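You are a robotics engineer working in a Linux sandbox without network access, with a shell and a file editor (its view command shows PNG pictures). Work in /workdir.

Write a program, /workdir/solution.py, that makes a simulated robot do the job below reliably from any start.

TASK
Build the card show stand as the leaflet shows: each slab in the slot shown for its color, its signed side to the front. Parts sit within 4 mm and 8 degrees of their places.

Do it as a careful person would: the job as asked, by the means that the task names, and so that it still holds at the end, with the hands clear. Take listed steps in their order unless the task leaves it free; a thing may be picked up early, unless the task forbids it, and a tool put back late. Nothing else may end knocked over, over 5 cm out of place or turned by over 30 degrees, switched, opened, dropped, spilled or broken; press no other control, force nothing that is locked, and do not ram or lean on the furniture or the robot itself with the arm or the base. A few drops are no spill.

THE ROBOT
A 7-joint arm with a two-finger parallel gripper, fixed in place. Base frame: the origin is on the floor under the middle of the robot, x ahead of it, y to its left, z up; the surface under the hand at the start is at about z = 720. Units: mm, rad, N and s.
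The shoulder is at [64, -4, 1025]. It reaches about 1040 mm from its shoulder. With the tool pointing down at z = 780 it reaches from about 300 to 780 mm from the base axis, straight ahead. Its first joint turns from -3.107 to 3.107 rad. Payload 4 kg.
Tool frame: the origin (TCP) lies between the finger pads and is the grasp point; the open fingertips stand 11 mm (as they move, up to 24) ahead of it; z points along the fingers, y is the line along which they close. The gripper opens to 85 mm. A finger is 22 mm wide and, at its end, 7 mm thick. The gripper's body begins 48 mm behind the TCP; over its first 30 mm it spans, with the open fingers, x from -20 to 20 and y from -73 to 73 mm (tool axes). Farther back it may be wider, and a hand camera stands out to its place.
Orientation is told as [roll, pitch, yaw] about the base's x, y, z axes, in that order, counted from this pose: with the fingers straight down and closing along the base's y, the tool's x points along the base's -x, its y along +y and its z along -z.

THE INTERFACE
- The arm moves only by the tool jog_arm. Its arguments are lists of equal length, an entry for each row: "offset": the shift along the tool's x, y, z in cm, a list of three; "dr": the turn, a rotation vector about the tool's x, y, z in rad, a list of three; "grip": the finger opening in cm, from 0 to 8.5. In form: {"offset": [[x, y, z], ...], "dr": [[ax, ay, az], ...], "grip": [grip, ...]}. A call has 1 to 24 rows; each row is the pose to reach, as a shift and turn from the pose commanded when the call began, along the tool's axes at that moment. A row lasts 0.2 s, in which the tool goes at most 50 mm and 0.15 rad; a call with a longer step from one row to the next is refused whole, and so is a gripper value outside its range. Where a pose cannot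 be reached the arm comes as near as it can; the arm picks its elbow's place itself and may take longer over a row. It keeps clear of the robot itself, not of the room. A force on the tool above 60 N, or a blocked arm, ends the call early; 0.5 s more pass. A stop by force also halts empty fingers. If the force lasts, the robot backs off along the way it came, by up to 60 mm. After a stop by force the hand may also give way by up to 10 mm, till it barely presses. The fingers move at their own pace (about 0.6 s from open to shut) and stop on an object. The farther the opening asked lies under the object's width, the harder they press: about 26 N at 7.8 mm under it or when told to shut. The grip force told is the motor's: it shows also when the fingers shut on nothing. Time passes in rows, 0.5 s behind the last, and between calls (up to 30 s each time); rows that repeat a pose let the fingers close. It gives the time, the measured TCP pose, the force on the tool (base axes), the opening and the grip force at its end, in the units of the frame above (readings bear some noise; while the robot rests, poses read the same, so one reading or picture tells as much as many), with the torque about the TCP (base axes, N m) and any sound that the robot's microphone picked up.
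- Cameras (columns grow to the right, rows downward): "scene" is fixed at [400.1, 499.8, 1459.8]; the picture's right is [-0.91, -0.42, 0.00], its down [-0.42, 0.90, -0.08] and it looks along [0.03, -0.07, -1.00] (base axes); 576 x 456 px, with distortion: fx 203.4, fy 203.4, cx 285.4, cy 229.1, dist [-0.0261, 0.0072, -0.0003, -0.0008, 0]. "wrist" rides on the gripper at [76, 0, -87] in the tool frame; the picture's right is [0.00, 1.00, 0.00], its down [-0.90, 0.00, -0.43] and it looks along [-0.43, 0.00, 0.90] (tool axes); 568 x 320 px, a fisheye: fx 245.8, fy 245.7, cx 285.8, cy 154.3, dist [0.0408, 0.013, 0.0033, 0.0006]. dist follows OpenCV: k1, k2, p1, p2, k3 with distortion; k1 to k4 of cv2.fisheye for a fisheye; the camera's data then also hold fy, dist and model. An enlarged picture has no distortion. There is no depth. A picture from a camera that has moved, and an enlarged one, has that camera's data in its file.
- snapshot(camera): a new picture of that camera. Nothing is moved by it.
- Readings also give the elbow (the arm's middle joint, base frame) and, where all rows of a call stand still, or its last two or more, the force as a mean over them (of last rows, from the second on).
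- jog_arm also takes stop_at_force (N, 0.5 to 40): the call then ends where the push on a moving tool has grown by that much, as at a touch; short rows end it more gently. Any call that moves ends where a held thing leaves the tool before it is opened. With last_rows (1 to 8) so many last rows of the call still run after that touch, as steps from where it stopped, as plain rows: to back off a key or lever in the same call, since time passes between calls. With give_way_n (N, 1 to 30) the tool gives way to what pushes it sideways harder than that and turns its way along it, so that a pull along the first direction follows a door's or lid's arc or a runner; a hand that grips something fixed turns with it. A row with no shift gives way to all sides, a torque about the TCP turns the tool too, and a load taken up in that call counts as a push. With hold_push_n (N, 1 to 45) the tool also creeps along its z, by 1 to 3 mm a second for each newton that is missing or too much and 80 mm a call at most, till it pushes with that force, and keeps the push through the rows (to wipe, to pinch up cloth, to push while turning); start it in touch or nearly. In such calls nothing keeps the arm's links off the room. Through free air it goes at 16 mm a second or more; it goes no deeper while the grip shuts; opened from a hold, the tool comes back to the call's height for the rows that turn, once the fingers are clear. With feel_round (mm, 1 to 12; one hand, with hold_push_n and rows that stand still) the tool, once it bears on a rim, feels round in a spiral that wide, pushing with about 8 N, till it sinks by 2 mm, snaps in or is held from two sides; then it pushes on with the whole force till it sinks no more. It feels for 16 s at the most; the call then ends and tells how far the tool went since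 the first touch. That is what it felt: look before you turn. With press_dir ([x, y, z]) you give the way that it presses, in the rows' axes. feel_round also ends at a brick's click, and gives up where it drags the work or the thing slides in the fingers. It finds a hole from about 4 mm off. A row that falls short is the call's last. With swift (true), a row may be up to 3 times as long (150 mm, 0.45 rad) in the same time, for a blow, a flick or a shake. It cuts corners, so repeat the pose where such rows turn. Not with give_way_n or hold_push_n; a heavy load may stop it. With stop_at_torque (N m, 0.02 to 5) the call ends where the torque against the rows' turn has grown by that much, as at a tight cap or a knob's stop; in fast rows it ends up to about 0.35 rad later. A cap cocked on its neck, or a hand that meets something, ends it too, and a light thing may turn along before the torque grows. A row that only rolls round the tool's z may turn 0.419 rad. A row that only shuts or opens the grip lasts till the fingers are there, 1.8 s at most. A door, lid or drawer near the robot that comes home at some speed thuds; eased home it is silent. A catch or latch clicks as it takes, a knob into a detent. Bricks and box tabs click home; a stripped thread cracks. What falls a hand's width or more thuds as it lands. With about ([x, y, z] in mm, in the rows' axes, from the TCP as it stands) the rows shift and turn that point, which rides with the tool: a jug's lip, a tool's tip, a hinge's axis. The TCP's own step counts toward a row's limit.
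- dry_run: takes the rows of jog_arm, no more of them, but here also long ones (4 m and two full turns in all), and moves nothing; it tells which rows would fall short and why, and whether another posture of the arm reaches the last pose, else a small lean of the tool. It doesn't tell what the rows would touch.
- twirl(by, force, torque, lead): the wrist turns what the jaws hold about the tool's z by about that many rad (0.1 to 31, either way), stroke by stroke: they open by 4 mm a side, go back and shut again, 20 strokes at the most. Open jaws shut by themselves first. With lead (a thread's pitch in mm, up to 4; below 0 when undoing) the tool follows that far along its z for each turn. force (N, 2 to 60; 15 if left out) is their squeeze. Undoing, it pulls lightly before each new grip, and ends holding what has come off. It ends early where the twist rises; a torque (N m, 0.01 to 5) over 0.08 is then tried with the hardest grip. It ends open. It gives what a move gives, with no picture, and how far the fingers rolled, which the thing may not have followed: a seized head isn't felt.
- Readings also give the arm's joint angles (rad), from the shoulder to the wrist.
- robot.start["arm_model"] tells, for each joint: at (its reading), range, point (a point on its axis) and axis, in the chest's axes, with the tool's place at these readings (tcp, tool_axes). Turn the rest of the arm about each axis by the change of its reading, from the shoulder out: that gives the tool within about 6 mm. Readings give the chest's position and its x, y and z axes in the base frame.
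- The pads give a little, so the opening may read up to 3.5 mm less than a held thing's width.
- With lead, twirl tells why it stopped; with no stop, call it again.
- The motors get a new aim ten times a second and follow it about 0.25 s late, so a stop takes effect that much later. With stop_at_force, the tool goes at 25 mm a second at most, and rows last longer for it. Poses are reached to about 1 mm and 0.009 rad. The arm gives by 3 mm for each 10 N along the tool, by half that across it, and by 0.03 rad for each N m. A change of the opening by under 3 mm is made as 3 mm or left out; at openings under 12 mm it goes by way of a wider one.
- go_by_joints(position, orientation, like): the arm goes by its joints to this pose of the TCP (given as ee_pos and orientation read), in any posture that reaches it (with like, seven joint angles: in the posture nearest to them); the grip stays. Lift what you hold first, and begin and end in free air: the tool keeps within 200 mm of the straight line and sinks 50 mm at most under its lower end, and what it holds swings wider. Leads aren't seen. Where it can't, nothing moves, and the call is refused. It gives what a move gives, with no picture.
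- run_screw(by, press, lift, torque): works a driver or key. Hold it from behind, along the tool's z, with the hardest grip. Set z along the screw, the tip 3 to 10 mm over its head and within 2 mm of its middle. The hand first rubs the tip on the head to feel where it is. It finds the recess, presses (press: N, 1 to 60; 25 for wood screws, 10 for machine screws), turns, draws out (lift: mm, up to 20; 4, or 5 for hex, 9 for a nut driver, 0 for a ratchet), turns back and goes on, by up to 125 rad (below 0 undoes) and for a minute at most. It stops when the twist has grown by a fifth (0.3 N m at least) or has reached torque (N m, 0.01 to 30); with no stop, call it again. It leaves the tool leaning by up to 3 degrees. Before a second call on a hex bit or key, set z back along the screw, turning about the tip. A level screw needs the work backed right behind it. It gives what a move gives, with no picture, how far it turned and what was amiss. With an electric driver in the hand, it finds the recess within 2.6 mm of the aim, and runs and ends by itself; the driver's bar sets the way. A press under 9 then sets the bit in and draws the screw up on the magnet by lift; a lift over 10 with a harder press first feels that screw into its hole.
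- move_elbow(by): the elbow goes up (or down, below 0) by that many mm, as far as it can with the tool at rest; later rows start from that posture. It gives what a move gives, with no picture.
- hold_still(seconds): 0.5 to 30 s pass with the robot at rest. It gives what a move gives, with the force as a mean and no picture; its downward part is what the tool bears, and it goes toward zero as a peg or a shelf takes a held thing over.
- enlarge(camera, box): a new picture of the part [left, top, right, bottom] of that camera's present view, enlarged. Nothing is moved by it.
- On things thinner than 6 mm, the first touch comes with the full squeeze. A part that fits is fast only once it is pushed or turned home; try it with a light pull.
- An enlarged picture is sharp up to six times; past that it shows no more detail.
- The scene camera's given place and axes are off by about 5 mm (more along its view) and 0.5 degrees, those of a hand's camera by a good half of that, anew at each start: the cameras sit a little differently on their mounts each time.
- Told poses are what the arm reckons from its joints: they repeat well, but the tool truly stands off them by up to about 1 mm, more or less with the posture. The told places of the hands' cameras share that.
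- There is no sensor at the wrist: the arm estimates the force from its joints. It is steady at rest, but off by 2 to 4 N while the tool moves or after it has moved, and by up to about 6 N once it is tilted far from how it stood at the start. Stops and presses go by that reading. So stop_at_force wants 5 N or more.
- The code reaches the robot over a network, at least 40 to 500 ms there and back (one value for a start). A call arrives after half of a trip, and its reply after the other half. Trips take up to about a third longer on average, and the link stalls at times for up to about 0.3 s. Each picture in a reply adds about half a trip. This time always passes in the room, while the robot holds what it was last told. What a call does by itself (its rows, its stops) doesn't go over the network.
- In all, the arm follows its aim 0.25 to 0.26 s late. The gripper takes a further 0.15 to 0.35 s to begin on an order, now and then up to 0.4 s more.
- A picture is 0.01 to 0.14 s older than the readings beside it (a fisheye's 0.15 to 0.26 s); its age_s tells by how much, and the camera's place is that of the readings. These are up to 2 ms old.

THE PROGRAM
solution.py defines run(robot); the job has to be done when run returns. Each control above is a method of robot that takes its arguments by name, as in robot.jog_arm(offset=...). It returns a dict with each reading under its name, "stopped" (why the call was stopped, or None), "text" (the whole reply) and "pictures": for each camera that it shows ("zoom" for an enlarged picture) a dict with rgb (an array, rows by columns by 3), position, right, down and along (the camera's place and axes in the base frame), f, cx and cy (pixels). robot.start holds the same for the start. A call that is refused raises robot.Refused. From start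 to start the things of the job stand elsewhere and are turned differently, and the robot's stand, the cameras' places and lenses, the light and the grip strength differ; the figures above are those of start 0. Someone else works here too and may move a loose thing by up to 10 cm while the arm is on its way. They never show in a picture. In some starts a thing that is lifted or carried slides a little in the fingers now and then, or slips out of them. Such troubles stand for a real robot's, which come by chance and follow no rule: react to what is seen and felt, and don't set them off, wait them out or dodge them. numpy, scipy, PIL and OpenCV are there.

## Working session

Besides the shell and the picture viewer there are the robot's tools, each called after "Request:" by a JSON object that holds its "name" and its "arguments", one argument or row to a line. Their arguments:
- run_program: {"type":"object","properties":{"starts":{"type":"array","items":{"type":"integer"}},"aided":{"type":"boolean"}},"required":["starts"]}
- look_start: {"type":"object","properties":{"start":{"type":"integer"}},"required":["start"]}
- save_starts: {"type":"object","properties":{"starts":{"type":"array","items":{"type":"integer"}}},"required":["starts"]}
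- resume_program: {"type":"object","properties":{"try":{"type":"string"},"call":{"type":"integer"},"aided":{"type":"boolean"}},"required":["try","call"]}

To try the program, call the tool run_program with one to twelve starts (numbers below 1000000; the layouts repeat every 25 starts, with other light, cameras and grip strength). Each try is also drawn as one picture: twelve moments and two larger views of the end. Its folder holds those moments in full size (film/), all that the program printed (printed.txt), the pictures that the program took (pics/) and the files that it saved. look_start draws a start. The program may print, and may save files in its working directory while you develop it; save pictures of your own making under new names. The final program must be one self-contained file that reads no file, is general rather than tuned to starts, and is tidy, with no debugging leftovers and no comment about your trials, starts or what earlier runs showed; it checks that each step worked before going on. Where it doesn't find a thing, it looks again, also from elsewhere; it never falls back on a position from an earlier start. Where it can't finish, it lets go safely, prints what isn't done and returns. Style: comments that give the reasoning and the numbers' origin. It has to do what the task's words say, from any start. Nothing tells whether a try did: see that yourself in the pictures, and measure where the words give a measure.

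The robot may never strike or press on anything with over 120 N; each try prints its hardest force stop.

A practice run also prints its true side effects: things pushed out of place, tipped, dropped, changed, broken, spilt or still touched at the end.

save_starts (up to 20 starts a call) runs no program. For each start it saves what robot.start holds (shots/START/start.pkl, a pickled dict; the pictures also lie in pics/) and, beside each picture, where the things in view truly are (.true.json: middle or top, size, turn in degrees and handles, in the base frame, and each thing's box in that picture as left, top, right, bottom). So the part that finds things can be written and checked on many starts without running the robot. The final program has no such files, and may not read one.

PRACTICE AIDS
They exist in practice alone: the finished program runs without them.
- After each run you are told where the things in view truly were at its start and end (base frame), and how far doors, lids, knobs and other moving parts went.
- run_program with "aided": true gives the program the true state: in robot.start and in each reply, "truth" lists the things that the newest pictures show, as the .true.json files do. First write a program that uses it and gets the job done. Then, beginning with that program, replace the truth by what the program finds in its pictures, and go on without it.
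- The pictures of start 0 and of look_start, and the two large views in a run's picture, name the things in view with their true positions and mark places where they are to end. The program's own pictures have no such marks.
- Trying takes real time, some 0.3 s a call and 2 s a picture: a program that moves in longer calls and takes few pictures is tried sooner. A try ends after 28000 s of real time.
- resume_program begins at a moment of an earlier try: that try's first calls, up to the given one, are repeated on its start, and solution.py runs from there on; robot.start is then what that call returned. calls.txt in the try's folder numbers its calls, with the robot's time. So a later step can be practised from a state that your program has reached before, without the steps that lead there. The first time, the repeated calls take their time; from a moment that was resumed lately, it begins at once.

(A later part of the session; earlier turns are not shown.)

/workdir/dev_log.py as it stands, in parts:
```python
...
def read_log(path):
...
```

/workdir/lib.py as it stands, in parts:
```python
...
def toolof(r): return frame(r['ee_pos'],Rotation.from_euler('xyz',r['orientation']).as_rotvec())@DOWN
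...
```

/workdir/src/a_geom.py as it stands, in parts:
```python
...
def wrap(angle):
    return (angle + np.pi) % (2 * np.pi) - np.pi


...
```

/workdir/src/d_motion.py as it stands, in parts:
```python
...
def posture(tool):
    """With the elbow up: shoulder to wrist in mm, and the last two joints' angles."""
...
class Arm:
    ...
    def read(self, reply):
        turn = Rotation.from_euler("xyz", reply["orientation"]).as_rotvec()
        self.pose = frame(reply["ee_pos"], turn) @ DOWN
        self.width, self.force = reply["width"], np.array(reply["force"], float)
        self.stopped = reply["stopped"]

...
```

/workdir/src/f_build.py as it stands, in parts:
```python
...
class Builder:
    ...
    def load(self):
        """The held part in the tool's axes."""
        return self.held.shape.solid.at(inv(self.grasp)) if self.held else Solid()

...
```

```bash
cd /workdir && for f in dev_overlay.py dev_log.py dev_trace.py dev_drop.py lib.py t13.py montage.py; do echo "=== $f"; cat $f; done; ls runs | tail -30; ls runs/016_start25 | head -30
```

```text
=== dev_overlay.py
def draw_solid(im,proj,solid,col=(0,255,0),s=1):
    for pose,half in zip(solid.poses,solid.halves):
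        C=np.array(list(itertools.product((-1,1),repeat=3)))*half
        for i in range(8):
            for j in range(i):
                if bin(i^j).count('1')==1:
                    uv=(proj(put(pose,np.linspace(C[i],C[j],8)))+.5)*s-.5
                    if np.abs(uv).max()<1e4: cv2.polylines(im,[np.round(uv*16).astype(np.int32)],False,col,1,cv2.LINE_AA,4)
def draw_fit(im,view,shape,pose,others=Solid(),s=1):
    S=Sighting(view,shape,pose,others,0.7)
    if not len(S.point): return
    at=view.pixels(put(pose,S.point)); m=np.abs(S.misses(pose))
    for a,mm,st,b,g in zip(at,m,S.strength,S.border,S.grain):
        good=mm<max(.6,.9*g) and st>.018
        col=((0,255,0) if b else (255,255,0)) if good else ((0,0,255) if b else (255,0,255))
        cv2.circle(im,tuple(np.round(((a+.5)*s-.5)*16).astype(int)),14,col,-1,cv2.LINE_AA,4)
def bgr(view,s=1):
    im=np.clip(view.rgb[:,:,::-1],0,255).astype(np.uint8).copy()
    return cv2.resize(im,None,fx=s,fy=s,interpolation=cv2.INTER_CUBIC) if s!=1 else im
=== dev_log.py
import pickle, time as _time
np.set_printoptions(precision=2,suppress=True,linewidth=160)
class Logged:
    """dev: records all calls"""
    def __init__(s,robot):
        s.r=robot; s.start=robot.start; s.Refused=robot.Refused; s.f=open('calls.pkl','wb'); s.n=0; s.truth=robot.start.get('truth'); s.last=robot.start; s.put('start',{},robot.start)
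    def put(s,name,kw,rep):
        rep=dict(rep); pics={}
        for k,p in rep.get('pictures',{}).items():
            p=dict(p); p['rgb']=cv2.imencode('.png',p['rgb'])[1].tobytes(); pics[k]=p
        rep['pictures']=pics
        pickle.dump((name,kw,rep),s.f); s.f.flush()
    def __getattr__(s,name):
        def call(**kw):
            rep=getattr(s.r,name)(**kw); s.n+=1; s.put(name,kw,rep)
            if rep.get('truth'): s.truth=rep['truth']
            if 'ee_pos' in rep: s.last=rep
            return rep
        return call
def read_log(path):
    out=[]
    with open(path,'rb') as f:
        while True:
            try: name,kw,rep=pickle.load(f)
            except EOFError: return out
            for p in rep['pictures'].values(): p['rgb']=cv2.imdecode(np.frombuffer(p['rgb'],np.uint8),1)
            out.append((name,kw,rep))
=== dev_trace.py
import os,sys,traceback
_robot=None; _depth=[0]; _pic=[0]
_tf=open('trace.txt','w')
def _say(*a,loud=False):
    print('%5.0f #%d'%(_robot.last['time'],_robot.n),*a,flush=True,file=_tf)
    if loud: print('%5.0f #%d'%(_robot.last['time'],_robot.n),*a,flush=True)
_fit=fit; _fits=[]
def fit(views,shape,pose,prior,others=Solid(),pivot=None,reach=2.5,start=None):
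    r=_fit(views,shape,pose,prior,others,pivot,reach,start)
    if len(views)==1: _fits.append((views[0],shape,r[0],others,r[1],pose))
    return r
def _dump(tag):
    seen={}
    for v,sh,p,o,m,p0 in _fits: seen.setdefault(id(v),(v,{}))[1][sh.kind+sh.colour]=(sh,p,o)
    for v,d in seen.values():
        im=bgr(v)
        for sh,p,o in d.values(): draw_fit(im,v,sh,p,o)
        cv2.putText(im,'%d %s'%(_robot.n,tag),(4,560),0,.6,(255,255,255),2)
        cv2.imwrite('ov_%03d_%s.jpg'%(_robot.n,tag),im)
def _rel(a,b):
    d=inv(a)@b; return '%s %s'%(np.round(d[:3,3],1),np.round(turn_of(d)*1000).astype(int))
def _wrap(cls,name,after=None,pics=False):
    if not hasattr(cls,name): return
    f=getattr(cls,name)
    def g(self,*a,**k):
        if pics: _fits.clear()
        pre=dict(grasp=getattr(self,'grasp',None),base=self.base.pose if hasattr(self,'base') else None,pose=getattr(a[0],'pose',None) if a else None,n=len(_fits))
        try: r=f(self,*a,**k)
        except Trouble as e:
            if not getattr(e,'told',0): _say('TROUBLE in',name,e,[round(x[4],2) for x in _fits[pre['n']:]][-6:],'w',_robot.last['width'],'F',_robot.last['force'],(_robot.last['stopped'] or '')[:40],loud=True); e.told=1
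            if pics: _dump(name)
            raise
        if after:
            t=after(self,r,pre,*a)
            if t: _say(name,t,[round(float(x[4]),2) for x in _fits[pre['n']:]] if pics else '')
        if pics: _dump(name)
        return r
    setattr(cls,name,g)
_wrap(Builder,'calibrate',lambda s,r,p:'%s base %s %.1f'%(np.round(s.arm.mount[:3,3],1),s.base.pose[:3,3],np.degrees(heading(s.base.pose[:3,0]))),True)
_wrap(Builder,'survey',lambda s,r,p,*a:' '.join('%s:%s'%(q.name[:2]+q.shape.kind[0],None if q.pose is None else '%.0f,%.0f,%.0f/%.0f%s'%(*q.pose[:3,3],np.degrees(heading(q.pose[:3,0])),'' if q.side_known else '?')) for q in s.parts if not q.built))
_wrap(Builder,'read_labels',None,True)
_wrap(Builder,'see_loose',lambda s,r,p,part,*a:part.name+' '+_rel(p['pose'],part.pose),True)
_wrap(Builder,'see_joint',lambda s,r,p,part,*a:'held %s stand %s'%(_rel(np.eye(4),p['grasp']@inv(s.grasp)),_rel(p['base'],s.base.pose)),True)
_wrap(Builder,'see_built',lambda s,r,p,part,*a:'%s %s'%(part.name,_rel(part.target(),part.pose)),True)
_wrap(Builder,'pick',lambda s,r,p,part,*a:'w %.1f tilt %.2f z %.0f q %s'%(s.arm.width,np.arcsin(s.grasp[2,0]),s.grasp[2,3],np.array(posture(s.arm.pose))))
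_wrap(Builder,'carry',lambda s,r,p,part,*a:'roll %.2f/%.2f depth %.1f q %s'%(r.roll,r.last_roll,r.depth,np.array(posture(s.arm.pose))))
_wrap(Builder,'insert',lambda s,r,p,part,pl,*a:'off %s F %s %s'%(np.round(put(inv(pl.pose(pl.depth))@s.arm.pose@inv(s.grasp),part.shape.tip)-part.shape.tip,1),s.arm.force,s.arm.stopped))
_wrap(Builder,'release')
_follow=Arm.follow
def follow(self,poses,rest=2,**o):
    ok=_follow(self,poses,rest,**o)
    if not ok: _say('  cut short',(self.stopped or '')[:60],'F',self.force,'w',self.width,_rel(poses[-1],self.pose),[l for l in _robot.last['text'].split('\n') if 'reach' in l or 'ound' in l])
    return ok
Arm.follow=follow
_run=run
def run(robot):
    global _robot
    _robot=Logged(robot); t=_time.time()
    try: _run(_robot)
    except Trouble as e: print('ENDED',e)
    _say('done, real %.0f s, cpu %.0f s'%(_time.time()-t,_time.process_time()),loud=True)
=== dev_drop.py

def viewpoint(point, sight, distance, near):
    """The tool's pose from which the camera sees a point along this line of sight."""
    ahead=unit(np.array([-0.3,0,1.])); options=[]
    for yaw in np.arange(0,2*np.pi,np.pi/6):
        tool=tool_at((0,0,0),yaw); a=tool[:3,:3]@ahead; ax=np.cross(a,sight)
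        tool=frame(turn=unit(ax)*np.arctan2(norm(ax),a@sight))@tool
        tool=shifted(tool,point-sight*distance-put(tool,CAMERA_AT))
        options.append((strain(tool)+0.15*abs(posture(tool)[2]-posture(near)[2])+1+tool[2,2],tool))
    return min(options,key=lambda o:o[0])
def drop_views(self,point):
    self.arm.opening=FULL_OPEN
    out=unit(point*(X+Y)); side=np.cross(Z,out)
    for lean in (0.1*out,0.7*out,0.6*side+0.15*out,-0.6*side+0.15*out,-0.45*out):
        c,tool=viewpoint(point,unit(lean-Z),430,self.arm.aim)
        if c<np.inf:
            try: self.travel(tool)
            except Trouble as e: _say('view failed',e); continue
            self.arm.look(point+170*np.array([X,Y,-X,-Y])); _say('dropview')
def dev_drop(self,part,rng):
    self.pick(part); placing=self.best_placing(part)
    ways=self.ways_to(placing.pose(-HOVER)@self.grasp)
    poses=[pose for way in ways if stride(way(0),way(1),0.02,1e-4)>1 for pose in samples(way,40.0,0.14,eased=True)[1:]]
    k=int(rng.integers(1,len(poses)-2)); arm=self.arm
    if k>12: arm.follow(poses[:k-10],rest=0); poses=poses[k-10:]; k=10
    P=poses[:k+4]; steps=inv(arm.aim)@np.array(P)
    arm.read(arm.robot.jog_arm(offset=(steps[:,:3,3]/10).tolist(),dr=[turn_of(s).tolist() for s in steps],grip=[0]*(k-1)+[(part.shape.width+12)/10]*(len(P)-k+1)))
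    arm.aim=arm.pose; arm.opening=part.shape.width+12
    at=put(poses[k],self.tip()); self.held=None; part.pose=None
    _say('DROP',part.name,np.round(at))
    arm.go(column(arm.aim,self.tip(),max(10,1080-arm.aim[2,3])))
    drop_views(self,np.r_[at[:2],770])
    pickle.dump(dict(n=_robot.n,name=part.name,at=at,mount=arm.mount,gain=arm.gain,poses={p.name:(p.pose,p.built) for p in [self.base]+self.parts}),open('drop_%03d.pkl'%_robot.n,'wb'))
def build(self):
    self.calibrated=False; self.survey()
    rng=np.random.default_rng(int(abs(self.base.pose[0,3])*1000))
    first=int(rng.choice([0,1,2,3,4,5,6,6,6,6,6,6,6,6]))
    for k,part in enumerate(self.parts):
        if first<6 and k>=first:
            if k<6: dev_drop(self,part,rng)
        elif k>=6 and rng.random()<0.55: dev_drop(self,part,rng)
        else: self.add(part)
Builder.build=build
=== lib.py
import glob,json,time,sys
for f in sorted(glob.glob('/workdir/src/*.py'))+['/workdir/dev_overlay.py','/workdir/dev_log.py']: exec(compile(open(f).read(),f,'exec'))
def toolof(r): return frame(r['ee_pos'],Rotation.from_euler('xyz',r['orientation']).as_rotvec())@DOWN
def views_of(run,mount=np.eye(4)):
    V=[]
    for n,kw,r in read_log(f'/workdir/runs/{run}/calls.pkl'):
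        if 'ee_pos' in r: last=r
        if 'zoom' in r['pictures']: V.append(View(r['pictures']['zoom'],mount,toolof(last),last['width']))
    return V
def truth_of(run):
    s=int(run.split('start')[1])%25
    T={}
    for c in ['scene','wrist']:
        for t in json.load(open(f'/workdir/shots/{s}/pics/000_{c}.true.json'))['things']: T[(t['name'],tuple(t['centre']))]=t
    return list(T.values())
=== t13.py
exec(open('/workdir/lib.py').read())
import re
def load(run):
    L=read_log(f'/workdir/runs/{run}/calls.pkl'); T=open(f'/workdir/runs/{run}/trace.txt').read()
    m=re.search(r'calibrate \[([^\]]*)\] \[([^\]]*)\]',T); mount=frame(np.array(m[1].split(),float),np.array(m[2].split(),float)/1000)
    V={}
    for k,(n,kw,r) in enumerate(L):
        if 'ee_pos' in r: last=r
        if 'zoom' in r['pictures']: V[k]=View(r['pictures']['zoom'],mount,toolof(last),last['width']); V[k].truth=r.get('truth')
    return L,T,V
if __name__=='__main__':
    L,T,V=load('015_start2')
    print([k for k in V if 185<k<235])
    print(T[T.index('see_loose purple')-12:][:500])
    ks=[190,198,202,203,206,207]
    ks=[k for k in V if 189<k<208]
    ims=[bgr(V[k]) for k in ks]
    for im,k in zip(ims,ks): cv2.putText(im,str(k),(5,20),0,.7,(255,255,255),2)
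    ims=[im[:,150:418] for im in ims]
    cv2.imwrite('pics/m.png',np.hstack(ims))
    print(V[206].truth[:3])
=== montage.py
import sys, cv2, numpy as np
out=sys.argv[1]; cols=int(sys.argv[2]); fs=sys.argv[3:]
ims=[cv2.imread(f) for f in fs]
h=max(i.shape[0] for i in ims); w=max(i.shape[1] for i in ims)
rows=(len(ims)+cols-1)//cols
M=np.zeros((rows*h,cols*w,3),np.uint8)
for k,i in enumerate(ims):
    M[k//cols*h:k//cols*h+i.shape[0],k%cols*w:k%cols*w+i.shape[1]]=i
cv2.imwrite(out,M)
012_start4
013_start1
013_start3
013_start32
013_start4
013_start59
014_start0
014_start1
015_start10
015_start11
015_start2
015_start3
015_start4
015_start5
015_start6
015_start7
015_start8
015_start9
016_start25
016_start26
016_start27
016_start28
016_start29
016_start30
016_start31
016_start32
016_start33
016_start34
016_start35
016_start36
calls.pkl
calls.txt
film
film.png
ov_024_calibrate.jpg
ov_027_read_labels.jpg
ov_030_see_loose.jpg
ov_039_see_joint.jpg
ov_041_see_joint.jpg
ov_048_see_joint.jpg
ov_055_see_joint.jpg
ov_062_see_joint.jpg
ov_069_see_joint.jpg
ov_077_see_built.jpg
pics
printed.txt
solution.py
trace.txt
```

```bash
cd /workdir && for s in 25 27 28 36; do echo "=== $s"; tail -22 runs/016_start$s/trace.txt | cut -c1-260; done; cat runs/016_start28/calls.txt | cut -c1-400
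```

```text
=== 25
   40 #24 calibrate [ 77.5  -0.6 -84.6] base [440.75 251.69 744.  ] -41.1 [1.0, 1.0, 1.0, 0.98, 1.0, 1.0]
   77 #27 survey lep:299,488,740/37 rip:190,631,740/40 tor:139,478,740/128 lep:263,536,740/37 rip:227,583,740/33 mir:193,520,740/128 ors:523,38,726/-56 pus:577,75,726/-57 grs:581,-48,727/123 bls:688,25,726/-56 res:635,-12,726/-56 yes:630,111,727/123 
   85 #30 see_loose left tall post [ 0.  -0.1  0.1] [ 0  0 20] [0.97]
   97 #37 pick w 19.9 tilt -0.01 z 109 q [566.47   1.04   2.69] 
  100 #39 see_joint held [ 3.2 -0.3 -8.1] [ -1 -63   0] stand [ 0.2 -0.2  0.1] [-1  0  0] [0.43, 0.42, 0.41, 0.55, 0.54, 0.45, 0.55, 0.55, 0.57, 0.55, 0.52, 0.56, 0.55, 0.61, 0.91]
  102 #40 carry roll 0.00/0.00 depth 15.0 q [529.09   0.99   1.69] 
  102 #41 see_joint held [ -5.7   0.1 -13. ] [-3 38  0] stand [-0.1  0.5  0.2] [0 0 1] [0.37, 0.33, 0.26, 0.23, 0.22, 0.24, 0.33, 0.33, 0.31, 0.42, 0.42, 0.43, 0.4, 0.6, 0.97]
  109 #46   cut short stopped in row 4: the force on the tool changed by as much a F [ 0.  -0.3  2. ] w 19.9 [  0.8   0.6 -19.1] [ 3  1 -2] []
  110 #48 see_joint held [ 0.5  0.3 -0. ] [ 0 -2  0] stand [-0.1 -0.3  0.1] [0 0 0] [0.55, 0.54, 0.34, 0.35, 0.43, 0.43, 0.37, 0.37, 0.38, 0.38, 0.23, 0.21, 0.22, 0.52, 0.97]
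  117 #53   cut short stopped in row 4: the force on the tool changed by as much a F [1.1 0.2 1.7] w 19.9 [ -1.1  -0.  -18.2] [ 0  0 -1] []
  118 #55 see_joint held [0.3 0.  0. ] [ 0 -1  0] stand [0.  0.2 0. ] [0 0 0] [0.48, 0.48, 0.46, 0.46, 0.4, 0.39, 0.4, 0.22, 0.21, 0.17, 0.19, 0.19, 0.18, 0.52, 0.97]
  125 #60   cut short stopped in row 4: the force on the tool changed by as much a F [ 0.6 -0.3  2. ] w 19.9 [  2.2  -0.3 -17.7] [ 7 -2 -2] []
  126 #62 see_joint held [ 0.1  0.  -0. ] [0 0 0] stand [ 0.1 -0.3  0.1] [ 0  0 -2] [0.48, 0.48, 0.38, 0.39, 0.3, 0.3, 0.29, 0.28, 0.29, 0.24, 0.18, 0.18, 0.26, 0.49, 0.94]
  133 #67   cut short stopped in row 4: the force on the tool changed by as much a F [0.8 0.7 0.3] w 19.9 [ -0.3   0.2 -17.5] [0 2 4] []
  134 #69 see_joint held [31.6  0.1  5.4] [  -1 -256    0] stand [-0.4  0.1 -0.1] [0 0 0] [0.48, 0.48, 0.36, 0.33, 0.37, 0.39, 0.39, 0.29, 0.28, 0.35, 0.16, 0.14, 0.16, 0.65, 0.86]
  142 #74 insert off [-0.5  1.3 -0.6] F [-1.4 -0.5 -0.1] None 
  145 #77 TROUBLE in see_built the left tall post is not in its place [np.float64(1.0), np.float64(0.18), np.float64(0.45)] w 33.9 F [0.2, -1.0, -0.2] 
  145 #77 done, real 339 s, cpu 46 s
=== 27
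   47 #24 calibrate [ 78.5  -2.4 -88.9] base [431.2  270.11 743.35] 140.6 [1.0, 1.0, 1.0, 1.0, 1.0, 1.0]
  126 #47 survey lep:363,493,740/48 rip:229,612,740/48 tor:208,453,739/139 lep:318,532,739/49 rip:274,572,740/50 mir:253,504,739/138 ors:617,26,726/-42 pus:660,75,726/-42 grs:696,-43,726/138 bls:782,55,726/-41 res:738,6,726/-41 yes:703,124,726/139 
  134 #50 see_loose left tall post [-0.3  0.  -0.2] [ 0  1 16] [1.0]
  147 #57 pick w 19.9 tilt 0.00 z 110 q [599.98   1.11  -0.17] 
  151 #59 see_joint held [0.1 0.4 0. ] [-1  0  0] stand [-0.2  0.2 -0.1] [0 0 2] [0.9, 0.9, 0.76, 0.77, 0.77, 0.7, 0.7, 0.59, 0.5, 0.5, 0.51, 0.54, 0.54, 0.96]
  154 #60 carry roll 0.00/0.00 depth 15.0 q [473.96   0.86   2.09] 
  154 #61 see_joint held [ 0.  -0.2  0.1] [-1  0  0] stand [-0.1 -0.4  0.1] [ 0  0 -2] [0.94, 0.94, 0.88, 0.82, 0.82, 0.73, 0.75, 0.69, 0.69, 0.67, 0.61, 0.58, 0.56, 0.97]
  163 #66 insert off [ 0.4 -0.3  0.4] F [-2.2  0.  -1.3] None 
  166 #69 see_built left tall post [ 0.1 -0.4  0.1] [-1  3 -6] [0.99]
  174 #72 see_loose right tall post [-0.1 -0.  -0.3] [ 1 -2 10] [0.99]
  186 #78 pick w 19.9 tilt 0.00 z 110 q [654.03   1.27   2.68] 
  197 #82 see_joint held [-0.1 -0.5 -0.5] [0 0 0] stand [ 0.   0.2 -0.2] [0 0 0] [0.95, 0.95, 0.84, 0.82, 0.84, 0.75, 0.73, 0.65, 0.64, 0.69, 0.69, 0.66, 0.55, 1.0]
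  201 #83 carry roll 0.00/0.00 depth 15.0 q [418.99   0.78  -1.54] 
  201 #84 see_joint held [-0.1 -0.   0. ] [0 1 0] stand [ 0.4 -0.1  0.1] [0 0 1] [0.94, 0.94, 0.86, 0.86, 0.86, 0.78, 0.78, 0.69, 0.67, 0.72, 0.69, 0.7, 0.67, 0.94]
  207 #87 insert off [-0.1  0.2  0.1] F [-2.1  0.3  0.3] None 
  210 #90 see_built right tall post [-0.1  0.3 -0.1] [-1 -2  2] [0.99]
  215 #92 see_loose top rail [-0.6  0.2  0.4] [ 0  0 -1] [1.0]
  221 #94   cut short stopped in row 12: the force on the tool changed by as much  F [-2.8  0.1  2. ] w 50.4 [ -0.1  -5.1 -11.6] [15 -3 -2] []
  221 #94 TROUBLE in pick the fingers met something on the way to the top rail [] w 50.4 F [-2.8, 0.1, 2.0] stopped in row 12: the force on the tool
  221 #94 done, real 395 s, cpu 45 s
=== 28
    3 #1   cut short  F [0.5 1.1 0.6] w 85.1 [ 43.3 -65.8  10.1] [  189   -95 -2252] ['out of reach, approached as far as the arm can: row 9 (row 9: joint 6, 7 at its end (1 is at the shoulder); short by 5.0 mm and 0.157 rad)']
    3 #1 TROUBLE in survey a move was cut short (out of reach) [] w 85.1 F [0.5, 1.1, 0.6] 
    3 #1 done, real 3 s, cpu 0 s
=== 36
   49 #25 calibrate [ 78.6   1.4 -83.1] base [424.24 350.02 743.26] -98.8 [1.0, 1.0, 1.0, 1.0, 1.0, 1.0]
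   92 #32 survey lep:321,545,739/43 rip:200,679,740/42 tor:161,522,739/132 lep:280,589,740/42 rip:240,634,740/42 mir:212,568,740/132 ors:505,82,725/-46 pus:550,130,726/-46 grs:578,6,725/134 bls:671,97,725/-46 res:624,52,725/-46 yes:599,172,725/133 
   99 #35 see_loose left tall post [-1.9 -1.2 -0.2] [  0   1 -14] [1.0]
  112 #42 pick w 20.0 tilt -0.00 z 110 q [622.53   1.17  -0.39] 
  119 #44 DROP left tall post [487. 451. 768.]
  125 #47 dropview
  128 #49 dropview
  132 #51 dropview
  137 #53 dropview
  142 #54   cut short  F [-0.8 -1.3  1.6] w 40.0 [  -6.3 -105.1 -114.1] [   6 -559 2199] ['out of reach, approached as far as the arm can: row 13 (row 13: joint 7 at its end (1 is at the shoulder); short by 5.0 mm and 0.105 rad)']
  142 #54 TROUBLE in pick a move was cut short (out of reach) [] w 40.0 F [-0.8, -1.3, 1.6] 
  142 #54 done, real 265 s, cpu 40 s
1 2.7 s jog_arm
```

```bash
cd /workdir && python3 montage.py pics/m.png 3 runs/016_start25/ov_030_see_loose.jpg runs/016_start25/ov_039_see_joint.jpg runs/016_start25/ov_041_see_joint.jpg runs/016_start25/ov_048_see_joint.jpg runs/016_start25/ov_069_see_joint.jpg runs/016_start25/ov_077_see_built.jpg
cat > t21.py <<'E'
exec(open('/workdir/lib.py').read())
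for run,ks in (('016_start28',[0,1]),('016_start36',[44,45,46,48,50,52,54])):
    L=read_log(f'runs/{run}/calls.pkl')
    for k in ks:
        r=L[k][2]
        if 'ee_pos' in r: print(run,k,L[k][0],r['ee_pos'],r['orientation'],r['joint angles'],r['elbow'],np.array(posture(toolof(r))))
    print(L[0][2]['arm_model'])
E
python3 t21.py
```

```text
016_start28 0 start [543.8, -6.8, 1005.6] [-0.002, -0.002, 0.0] [-0.545, 0.614, -0.934, 1.389, 0.492, 1.379, 2.751] [260.2, -130.1, 1372.1] [563.36   1.28  -3.13]
016_start28 1 jog_arm [554.2, -12.7, 1083.3] [0.021, -0.023, 0.687] [-0.579, 1.059, -1.932, 1.147, 1.176, 2.051, 3.063] [357.0, -210.9, 1236.1] [614.95   1.52  -2.41]
{'at': [-0.54402, 0.61383, -0.93358, 1.38858, 0.49271, 1.37951, 2.74994], 'range': [[-3.05433, 3.05433], [-2.19911, 2.19911], [-3.05433, 3.05433], [0.03491, 2.53073], [-3.05433, 3.05433], [-2.04204, 2.04204], [-3.05433, 3.05433]], 'point': [[60.0, 0.0, -128.4], [57.2, -4.6, 0.0], [157.6, -72.8, 172.0], [259.7, -130.1, 346.9], [447.2, -46.6, 310.5], [543.3, -6.7, 290.5], [543.6, -6.7, 123.0]], 'axis': [[0.0, 0.0, 1.0], [0.5176, 0.8556, 0.0], [-0.4928, 0.2981, -0.8175], [-0.2542, 0.8491, 0.463], [-0.9077, -0.3747, 0.1888], [-0.3819, 0.9242, -0.0017], [-0.0019, 0.0011, 1.0]], 'slides': [False, False, False, False, False, False, False], 'tcp': [543.8, -6.9, -19.0], 'tool_axes': [[-1.0, -0.0002, -0.0019], [-0.0002, 1.0, -0.0011], [0.0019, -0.0011, -1.0]]}
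016_start36 44 jog_arm [497.0, 443.5, 879.5] [-0.001, -0.004, 1.417] [0.579, 0.942, -0.52, 1.011, -2.709, -1.281, 0.382] [346.0, 179.9, 1275.2] [642.59   1.23  -2.52]
016_start36 45 jog_arm [496.9, 443.4, 1079.6] [-0.002, -0.007, 1.419] [0.686, 0.901, -0.565, 0.407, -2.686, -1.878, 0.508] [316.9, 202.0, 1288.9] [719.07   1.85  -2.51]
016_start36 46 jog_arm [422.0, 453.9, 1091.6] [-0.103, 0.32, 2.576] [0.759, 0.675, -0.721, 0.942, -2.379, -1.646, 1.293] [252.9, 173.9, 1356.0] [653.54   1.51  -1.62]
016_start36 48 jog_arm [312.4, 353.1, 1029.7] [-0.641, 0.356, 2.316] [0.679, 0.157, -0.777, 2.072, -2.101, -0.906, 0.346] [112.0, 33.0, 1441.1] [379.84   0.8   -2.71]
016_start36 50 jog_arm [548.6, 336.6, 1070.7] [-0.01, -0.264, 2.091] [0.18, 0.841, -0.927, 0.752, -2.744, -1.672, 1.285] [367.1, 47.1, 1308.9] [682.11   1.66  -1.54]
016_start36 52 jog_arm [300.7, 539.2, 1025.6] [0.422, 0.712, -2.882] [1.262, 0.915, -0.675, 0.96, -1.934, -1.855, 1.484] [166.9, 313.0, 1285.1] [651.16   1.62  -1.5 ]
016_start36 54 jog_arm [266.7, 596.7, 1029.4] [0.485, -0.128, -1.557] [1.182, 1.065, -1.246, 0.688, -1.656, -1.977, 3.061] [206.8, 334.2, 1233.8] [690.06   1.63   0.16]
{'at': [0.26424, 0.344, -0.44471, 1.71252, 0.16162, 1.11963, 2.38395], 'range': [[-3.05433, 3.05433], [-2.19911, 2.19911], [-3.05433, 3.05433], [0.03491, 2.53073], [-3.05433, 3.05433], [-2.04204, 2.04204], [-3.05433, 3.05433]], 'point': [[60.0, 0.0, -128.4], [61.4, -5.2, 0.0], [131.6, 7.2, 198.1], [196.1, 30.6, 397.0], [328.6, 164.4, 307.4], [397.8, 230.0, 261.4], [397.9, 230.3, 93.9]], 'axis': [[0.0, 0.0, 1.0], [-0.2611, 0.9653, 0.0], [-0.3256, -0.0881, -0.9414], [-0.6267, 0.7656, 0.1451], [-0.6549, -0.6184, 0.4345], [-0.6865, 0.7272, 0.0002], [-0.0011, -0.0014, 1.0]], 'slides': [False, False, False, False, False, False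, False], 'tcp': [398.1, 230.5, -48.1], 'tool_axes': [[-1.0, 0.001, -0.0011], [0.001, 1.0, 0.0014], [0.0011, 0.0014, -1.0]]}
```

View /workdir/pics/m.png

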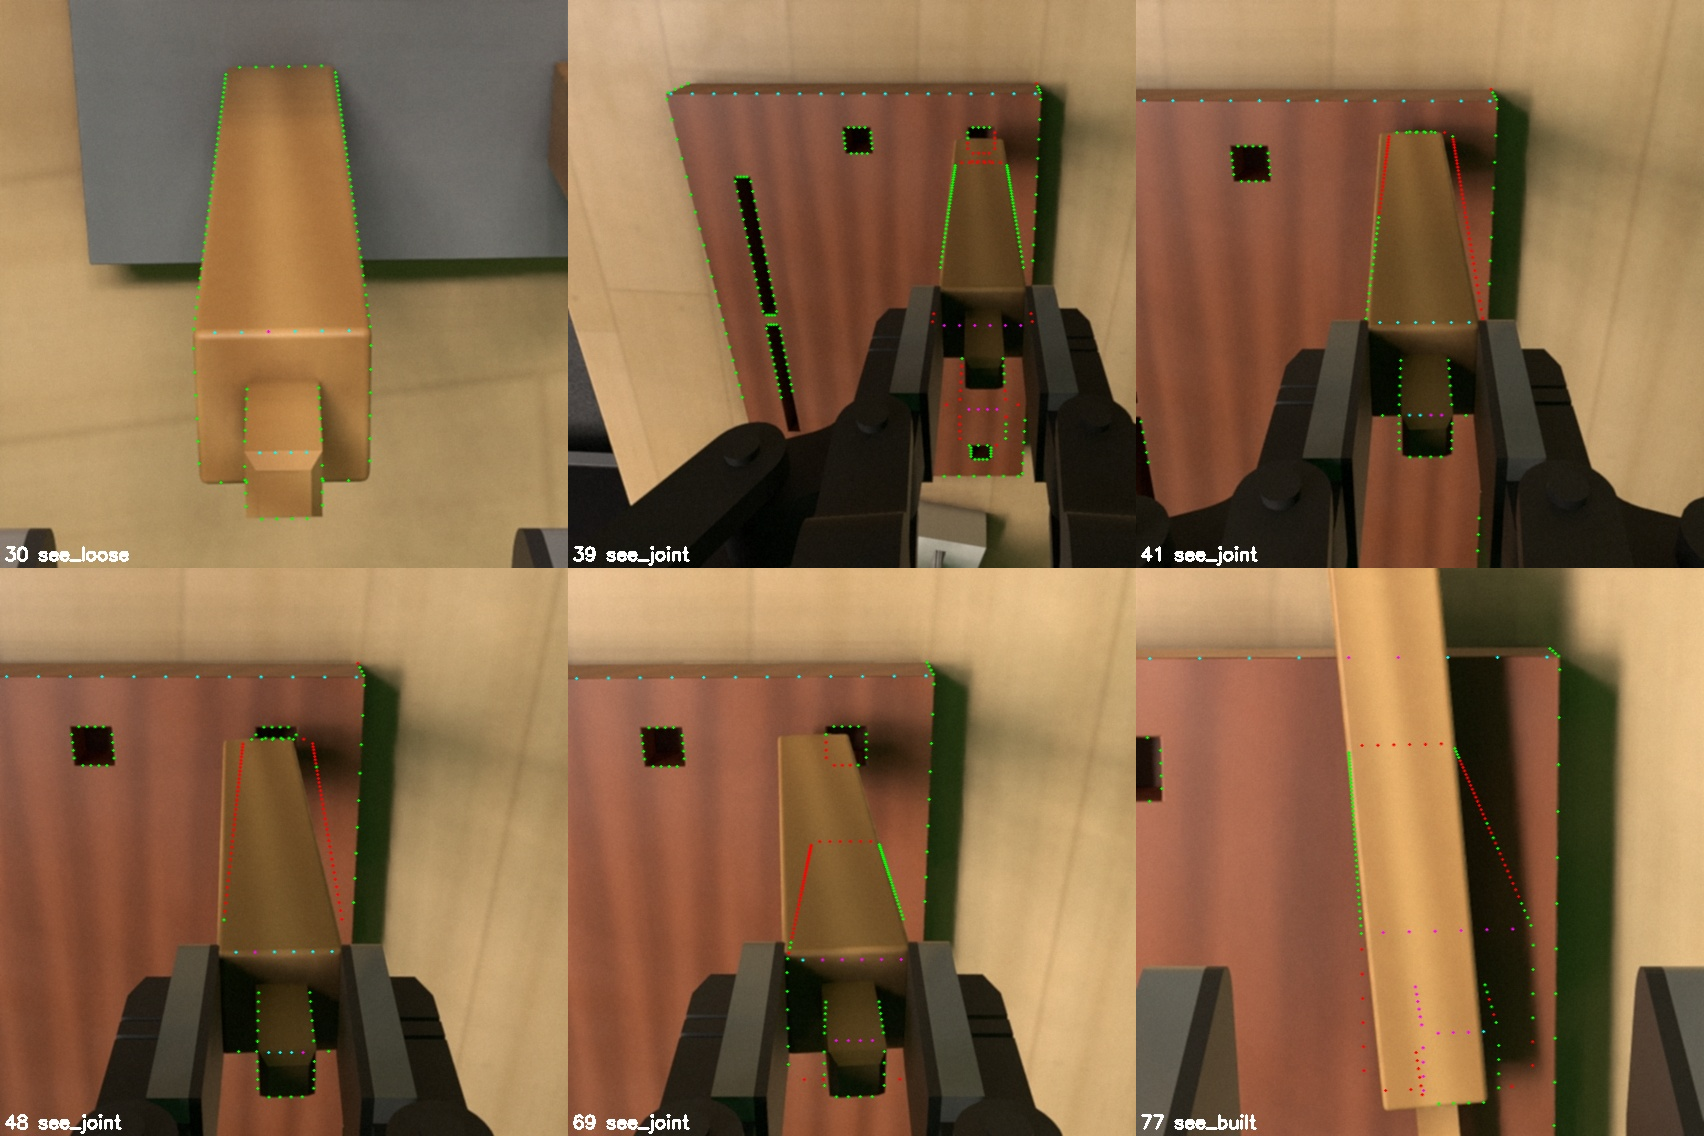

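```bash
cd /workdir && cat > t22.py <<'E'
exec(open('/workdir/lib.py').read())
import os
def read_fast(path):
    out=[]
    with open(path,'rb') as f:
        while True:
            try: out.append(pickle.load(f))
            except EOFError: return out
for run in sorted(os.listdir('runs')):
    if run[:3] not in ('015','016','014'): continue
    L=read_fast(f'runs/{run}/calls.pkl'); Q=[];P=[];K=[]
    for k,(n,kw,r) in enumerate(L):
        if 'ee_pos' in r: Q.append(r['joint angles']);P.append(posture(toolof(r)));K.append(k)
    Q=np.array(Q);P=np.array(P)
    d=wrap(Q[:,6]+P[:,2])
    fl=[K[i] for i in range(1,len(Q)) if Q[i,5]*Q[i-1,5]<0]
    print(run,'start',Q[0],'roll0 %.2f'%P[0,2],'j3',np.percentile(Q[:,2],[0,50,100]),'j7+roll',np.percentile(d,[0,5,50,95,100]),'flips',fl)
L=read_fast('runs/016_start36/calls.pkl')
for k in range(30,46):
    r=L[k][2]
    if 'ee_pos' in r: print(k,r['time'],r['ee_pos'],r['joint angles'],np.array(posture(toolof(r))),len(L[k][1]['offset']))
print(L[43][2]['text']);print(L[44][2]['text'])
E
python3 t22.py
```

```text
014_start0 start [ 0.75  0.23 -0.11  1.6   0.03  1.31  2.27] roll0 2.30 j3 [-1.73 -0.8   0.36] j7+roll [-3.14 -2.97 -1.9   3.09  3.11] flips [106, 114]
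014_start1 start [ 0.43  0.53  0.78  1.46 -0.37  1.31 -2.77] roll0 -3.10 j3 [-0.78 -0.07  0.78] j7+roll [-3.14 -2.35  1.86  2.75  3.11] flips []
015_start10 start [ 1.13  0.4  -0.01  1.58  0.    1.17  2.  ] roll0 2.00 j3 [-0.5   0.17  0.85] j7+roll [-3.03 -2.98 -2.15  1.01  2.86] flips []
015_start11 start [ 1.48  0.38 -0.06  1.51  0.02  1.25  1.6 ] roll0 1.62 j3 [-0.16  0.33  0.87] j7+roll [-3.06 -2.97 -0.62  2.2   2.82] flips []
015_start2 start [ 0.85  0.38 -0.11  1.58  0.04  1.19  2.17] roll0 2.21 j3 [-1.22 -0.42  0.46] j7+roll [-3.13 -2.93 -2.02  3.06  3.14] flips []
015_start3 start [ 0.33  0.51  0.77  1.41 -0.35  1.37 -2.69] roll0 -3.00 j3 [-1.45 -0.43  0.77] j7+roll [-3.14 -2.51 -0.75  2.66  3.11] flips []
015_start4 start [ 0.74  0.28 -0.06  1.6   0.02  1.26  2.34] roll0 2.36 j3 [-0.86  0.06  0.91] j7+roll [-3.06 -2.78 -0.36  2.75  3.09] flips []
015_start5 start [ 0.34  0.5  -0.35  1.38  0.17  1.3   2.44] roll0 2.58 j3 [-0.97 -0.16  0.65] j7+roll [-3.11 -2.41 -1.97  2.25  2.75] flips []
015_start6 start [ 0.41  0.48 -0.28  1.33  0.13  1.35  2.45] roll0 2.56 j3 [-0.91 -0.23  0.63] j7+roll [-3.1  -3.05 -0.68  3.08  3.13] flips [25, 27]
015_start7 start [-0.03  0.57 -0.69  1.43  0.37  1.28  2.45] roll0 2.75 j3 [-1.35 -0.56  0.34] j7+roll [-3.14 -3.05 -2.11  2.98  3.13] flips []
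015_start8 start [ 1.21  0.35 -0.08  1.56  0.03  1.24  1.85] roll0 1.88 j3 [-0.5   0.18  0.81] j7+roll [-3.12 -2.86 -0.3   2.3   3.09] flips []
015_start9 start [ 1.38  0.38 -0.    1.61  0.    1.15  1.76] roll0 1.76 j3 [-1.7  -0.65  0.94] j7+roll [-3.08 -2.77  1.47  2.87  3.02] flips [25, 27]
016_start25 start [1.11 0.32 0.   1.57 0.   1.26 2.03] roll0 2.03 j3 [-1.46 -0.73  0.48] j7+roll [-3.08 -2.95  0.1   2.88  2.94] flips []
016_start26 start [ 1.41  0.36 -0.09  1.49  0.03  1.29  1.64] roll0 1.66 j3 [-1.72 -0.38  1.15] j7+roll [-3.13 -2.77 -0.27  2.59  3.13] flips []
016_start27 start [ 1.27  0.38 -0.01  1.65  0.01  1.11  1.86] roll0 1.86 j3 [-1.67 -0.71  0.51] j7+roll [-3.05 -3.01 -0.83  2.84  2.95] flips []
016_start28 start [-0.55  0.61 -0.93  1.39  0.49  1.38  2.75] roll0 -3.13 j3 [-1.93 -1.43 -0.93] j7+roll [-0.38 -0.33  0.14  0.6   0.66] flips []
016_start29 start [ 1.54  0.47 -0.    1.4   0.    1.27  1.6 ] roll0 1.60 j3 [-1.48 -0.7   1.01] j7+roll [-3.14 -2.82  0.59  2.79  2.84] flips []
016_start30 start [ 0.47  0.47 -0.23  1.33  0.1   1.35  2.44] roll0 2.53 j3 [-0.8  -0.2   0.83] j7+roll [-3.08 -2.58 -0.2   2.8   3.01] flips []
016_start31 start [ 1.41  0.4  -0.11  1.57  0.04  1.18  1.61] roll0 1.65 j3 [-1.   -0.1   0.83] j7+roll [-3.06 -2.96 -0.38  3.07  3.07] flips [25, 27]
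016_start32 start [-0.5   0.4  -1.05  1.57  0.35  1.38  2.56] roll0 2.91 j3 [-1.76 -0.66  0.17] j7+roll [-3.1  -3.   -1.23  3.05  3.14] flips []
016_start33 start [ 0.47  0.51 -0.29  1.4   0.14  1.25  2.37] roll0 2.49 j3 [-0.71 -0.06  0.72] j7+roll [-3.09 -3.03 -1.39  2.55  3.03] flips []
016_start34 start [ 0.42  0.48 -0.28  1.35  0.13  1.33  2.44] roll0 2.55 j3 [-0.58 -0.1   0.74] j7+roll [-3.11 -2.87  1.85  2.84  3.06] flips [129, 139]
016_start35 start [-0.41  0.33 -1.03  1.64  0.29  1.34  2.48] roll0 2.79 j3 [-2.14 -0.92  0.1 ] j7+roll [-3.13 -2.82  0.92  3.07  3.14] flips []
016_start36 start [ 0.26  0.34 -0.45  1.71  0.16  1.12  2.38] roll0 2.54 j3 [-1.25 -0.46  0.57] j7+roll [-3.12 -3.07 -0.33  2.11  2.69] flips [33]
31 92.5 [436.6, 20.6, 933.6] [-1.11, 0.592, -0.457, 2.485, -1.557, 0.846, 3.009] [253.99   1.1    3.02] 6
33 96.5 [442.3, 344.4, 943.6] [-0.003, 0.59, -1.082, 1.861, -2.225, -0.731, 2.377] [440.49   0.5    0.06] 11
34 99.3 [319.9, 544.4, 914.6] [0.757, 0.981, -0.951, 1.045, -2.389, -1.433, 2.344] [635.     1.27  -0.37] 10
36 101.6 [319.5, 542.6, 901.7] [0.75, 0.99, -0.946, 1.075, -2.382, -1.401, 2.318] [629.48   1.23  -0.39] 4
37 104.9 [319.7, 542.0, 849.0] [0.742, 1.049, -0.927, 1.147, -2.339, -1.3, 2.279] [616.22   1.11  -0.39] 12
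38 106.1 [320.3, 543.4, 849.7] [0.744, 1.051, -0.927, 1.14, -2.339, -1.302, 2.281] [617.18   1.11  -0.39] 2
39 107.3 [319.9, 542.1, 849.7] [0.742, 1.049, -0.927, 1.147, -2.339, -1.3, 2.279] [615.87   1.11  -0.39] 2
40 108.6 [319.8, 542.1, 849.6] [0.742, 1.049, -0.927, 1.145, -2.339, -1.3, 2.279] [615.81   1.11  -0.39] 2
41 110.2 [319.8, 542.1, 849.7] [0.742, 1.049, -0.927, 1.145, -2.339, -1.3, 2.279] [615.83   1.11  -0.39] 2
42 112.5 [319.6, 542.1, 878.1] [0.742, 1.019, -0.946, 1.112, -2.356, -1.356, 2.297] [622.53   1.17  -0.39] 7
43 115.2 [382.6, 516.6, 893.6] [0.691, 0.965, -0.796, 1.052, -2.498, -1.349, 1.667] [634.16   1.23  -1.1 ] 8
44 118.8 [497.0, 443.5, 879.5] [0.579, 0.942, -0.52, 1.011, -2.709, -1.281, 0.382] [642.59   1.23  -2.52] 14
45 121.4 [496.9, 443.4, 1079.6] [0.686, 0.901, -0.565, 0.407, -2.686, -1.878, 0.508] [719.07   1.85  -2.51] 9
time: 115.2
ee_pos: [382.6, 516.6, 893.6]
orientation: [-0.002, -0.002, 3.048]
force: [-1.0, -0.1, 0.6]
torque: [-0.08, -0.02, 0.02]
width: 20.0
grasp_force: 40.3
joint angles: [0.691, 0.965, -0.796, 1.052, -2.498, -1.349, 1.667]
elbow: [328.9, 213.0, 1267.9]
joints allow a turn about the tool's z of: [4.887, -1.571]
chest position: [-0.1, -0.1, 1024.8]
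chest axes: [[1.0, 0.0, 0.0], [0.0, 1.0, 0.0], [0.0, 0.0, 1.0]]
time: 118.8
ee_pos: [497.0, 443.5, 879.5]
orientation: [-0.001, -0.004, 1.417]
force: [-0.8, -0.5, 2.0]
torque: [-0.03, 0.01, 0.13]
width: 31.7
grasp_force: 0.1
joint angles: [0.579, 0.942, -0.52, 1.011, -2.709, -1.281, 0.382]
elbow: [346.0, 179.9, 1275.2]
joints allow a turn about the tool's z of: [3.491, -2.967]
chest position: [-0.1, -0.1, 1024.8]
chest axes: [[1.0, 0.0, 0.0], [0.0, 1.0, 0.0], [0.0, 0.0, 1.0]]
```

```bash
cd /workdir && ls shots/0/pics; python3 - <<'E'
import json,cv2,numpy as np
ims=[]
for s in range(12):
    im=cv2.imread(f'shots/{s}/pics/000_scene.png'); ims.append(im[60:400,90:490])
    T={t['name']:t for c in ('scene','wrist') for t in json.load(open(f'shots/{s}/pics/000_{c}.true.json'))['things']}
    if s==0: print(list(T)); print([t for n,t in T.items() if 'leaf' in n or 'rack' in n or 'foam' in n])
    print(s,[(n,t['centre'],t.get('yaw')) for n,t in T.items() if 'leaf' in n or 'base' in n])
cv2.imwrite('pics/m.png',np.vstack([np.hstack(ims[i:i+4]) for i in (0,4,8)]))
E
```

```text
000_scene.json
000_scene.png
000_scene.true.json
000_wrist.json
000_wrist.png
000_wrist.true.json
['display base', 'short post', 'slotted rail', 'tall post', 'autograph slab', 'foam block']
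[{'name': 'foam block', 'centre': [192.0, 519.0, 730.0], 'size': [256.0, 190.0, 20.0], 'yaw': -52.0, 'tilt': 0, 'foot_top_z': [720.0, 740.0], 'box': [317, -87, 502, 113]}]
0 [('display base', [441.0, 252.0, 732.0], -41.0)]
1 [('display base', [390.0, 351.0, 732.0], 118.0)]
2 [('display base', [431.0, 270.0, 732.0], 141.0)]
3 [('display base', [411.0, 347.0, 732.0], -159.0)]
4 [('display base', [515.0, 371.0, 732.0], 78.0)]
5 [('display base', [455.0, 338.0, 732.0], 163.0)]
6 [('display base', [442.0, 325.0, 732.0], 138.0)]
7 [('display base', [556.0, 391.0, 732.0], -34.0)]
8 [('display base', [445.0, 320.0, 732.0], -147.0)]
9 [('display base', [439.0, 334.0, 732.0], -61.0)]
10 [('display base', [437.0, 305.0, 732.0], -42.0)]
11 [('display base', [424.0, 350.0, 732.0], -99.0)]
```

View /workdir/pics/m.png

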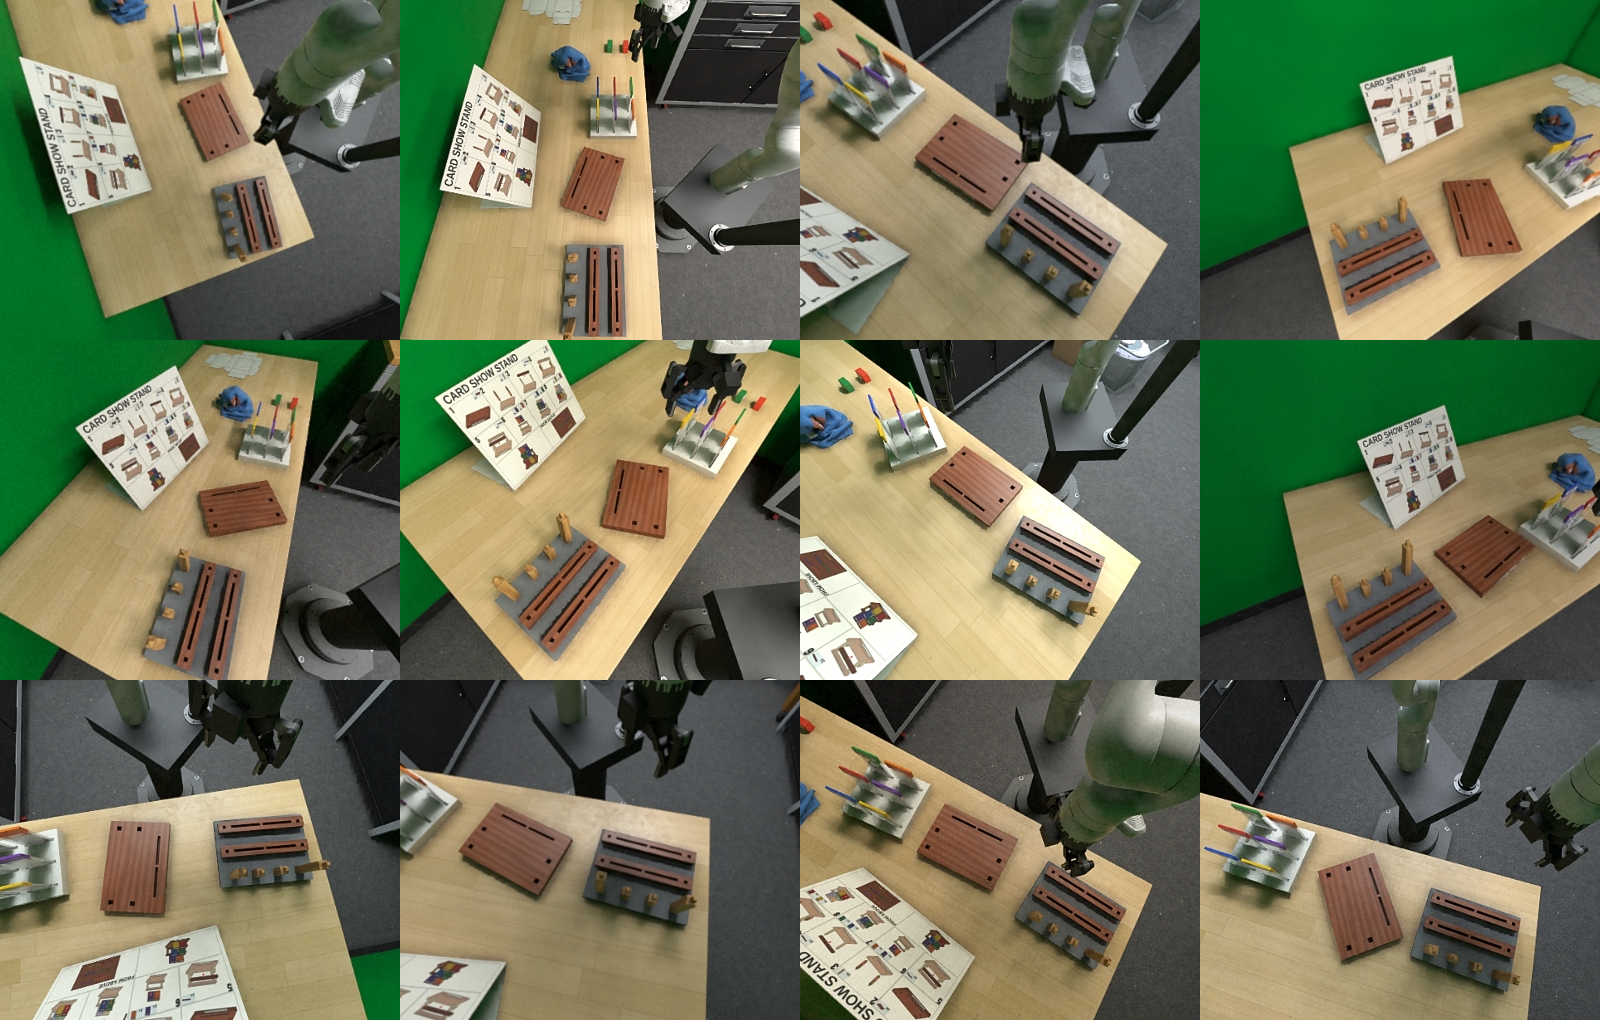

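```bash
cd /workdir && cat > drops.py <<'E'
exec(open('/workdir/lib.py').read())
import re,os
def load_drops(pattern='016_*'):
    out=[]
    for d in sorted(glob.glob('/workdir/runs/'+pattern)):
        fs=sorted(glob.glob(d+'/drop_*.pkl'))
        if not fs: continue
        L=read_log(d+'/calls.pkl'); T=open(d+'/trace.txt').read()
        vs=[int(m) for m in re.findall(r'#(\d+) dropview',T)]; prev=0
        for f in fs:
            D=pickle.load(open(f,'rb')); ks=[k for k in vs if prev<k<=D['n']]; prev=D['n']
            D['pics']=[]
            for k in ks:
                last=[r for n,kw,r in L[:k+1] if 'ee_pos' in r][-1]
                D['pics'].append((L[k][2]['pictures']['zoom'],toolof(last),last['width']))
            D['truth']={(t['name'],tuple(t['centre'])):t for k in ks for t in L[k][2].get('truth',[])}
            D['run']=os.path.basename(d); out.append(D)
    return out
if __name__=='__main__':
    Ds=load_drops(); pickle.dump(Ds,open('drops.pkl','wb'))
    rows=[]
    for i,D in enumerate(Ds):
        print(i,D['run'],D['name'],D['at'],len(D['pics']))
        ims=[cv2.resize(p[0]['rgb'][:,:,::-1],(380,380),interpolation=cv2.INTER_AREA) for p in D['pics']]
        ims+=[np.zeros((380,380,3),np.uint8)]*(5-len(ims)); row=np.hstack(ims).copy(); cv2.putText(row,'%d %s'%(i,D['name']),(5,20),0,.7,(255,255,255),2); rows.append(row)
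    for j in range(0,len(rows),4): cv2.imwrite('pics/d%d.jpg'%(j//4),np.vstack(rows[j:j+4]))
E
python3 drops.py
```

```text
0 016_start26 purple slab [ 452.78  236.36 1041.54] 5
1 016_start26 green slab [547.02   5.72 795.32] 4
2 016_start26 blue slab [569.45 221.16 901.53] 4
3 016_start26 red slab [465.08 336.62 889.53] 4
4 016_start30 middle rail [374.03 449.55 897.05] 4
5 016_start31 left short post [505.57 327.59 783.69] 4
6 016_start31 right short post [290.79 607.83 798.83] 4
7 016_start31 middle rail [442.2  326.08 896.76] 4
8 016_start32 orange slab [623.6  133.5  791.78] 4
9 016_start32 red slab [602.59 292.11 888.8 ] 4
10 016_start35 purple slab [508.49 318.75 938.22] 4
11 016_start35 yellow slab [499.37 225.24 963.82] 4
12 016_start36 left tall post [486.83 451.26 768.45] 4
```

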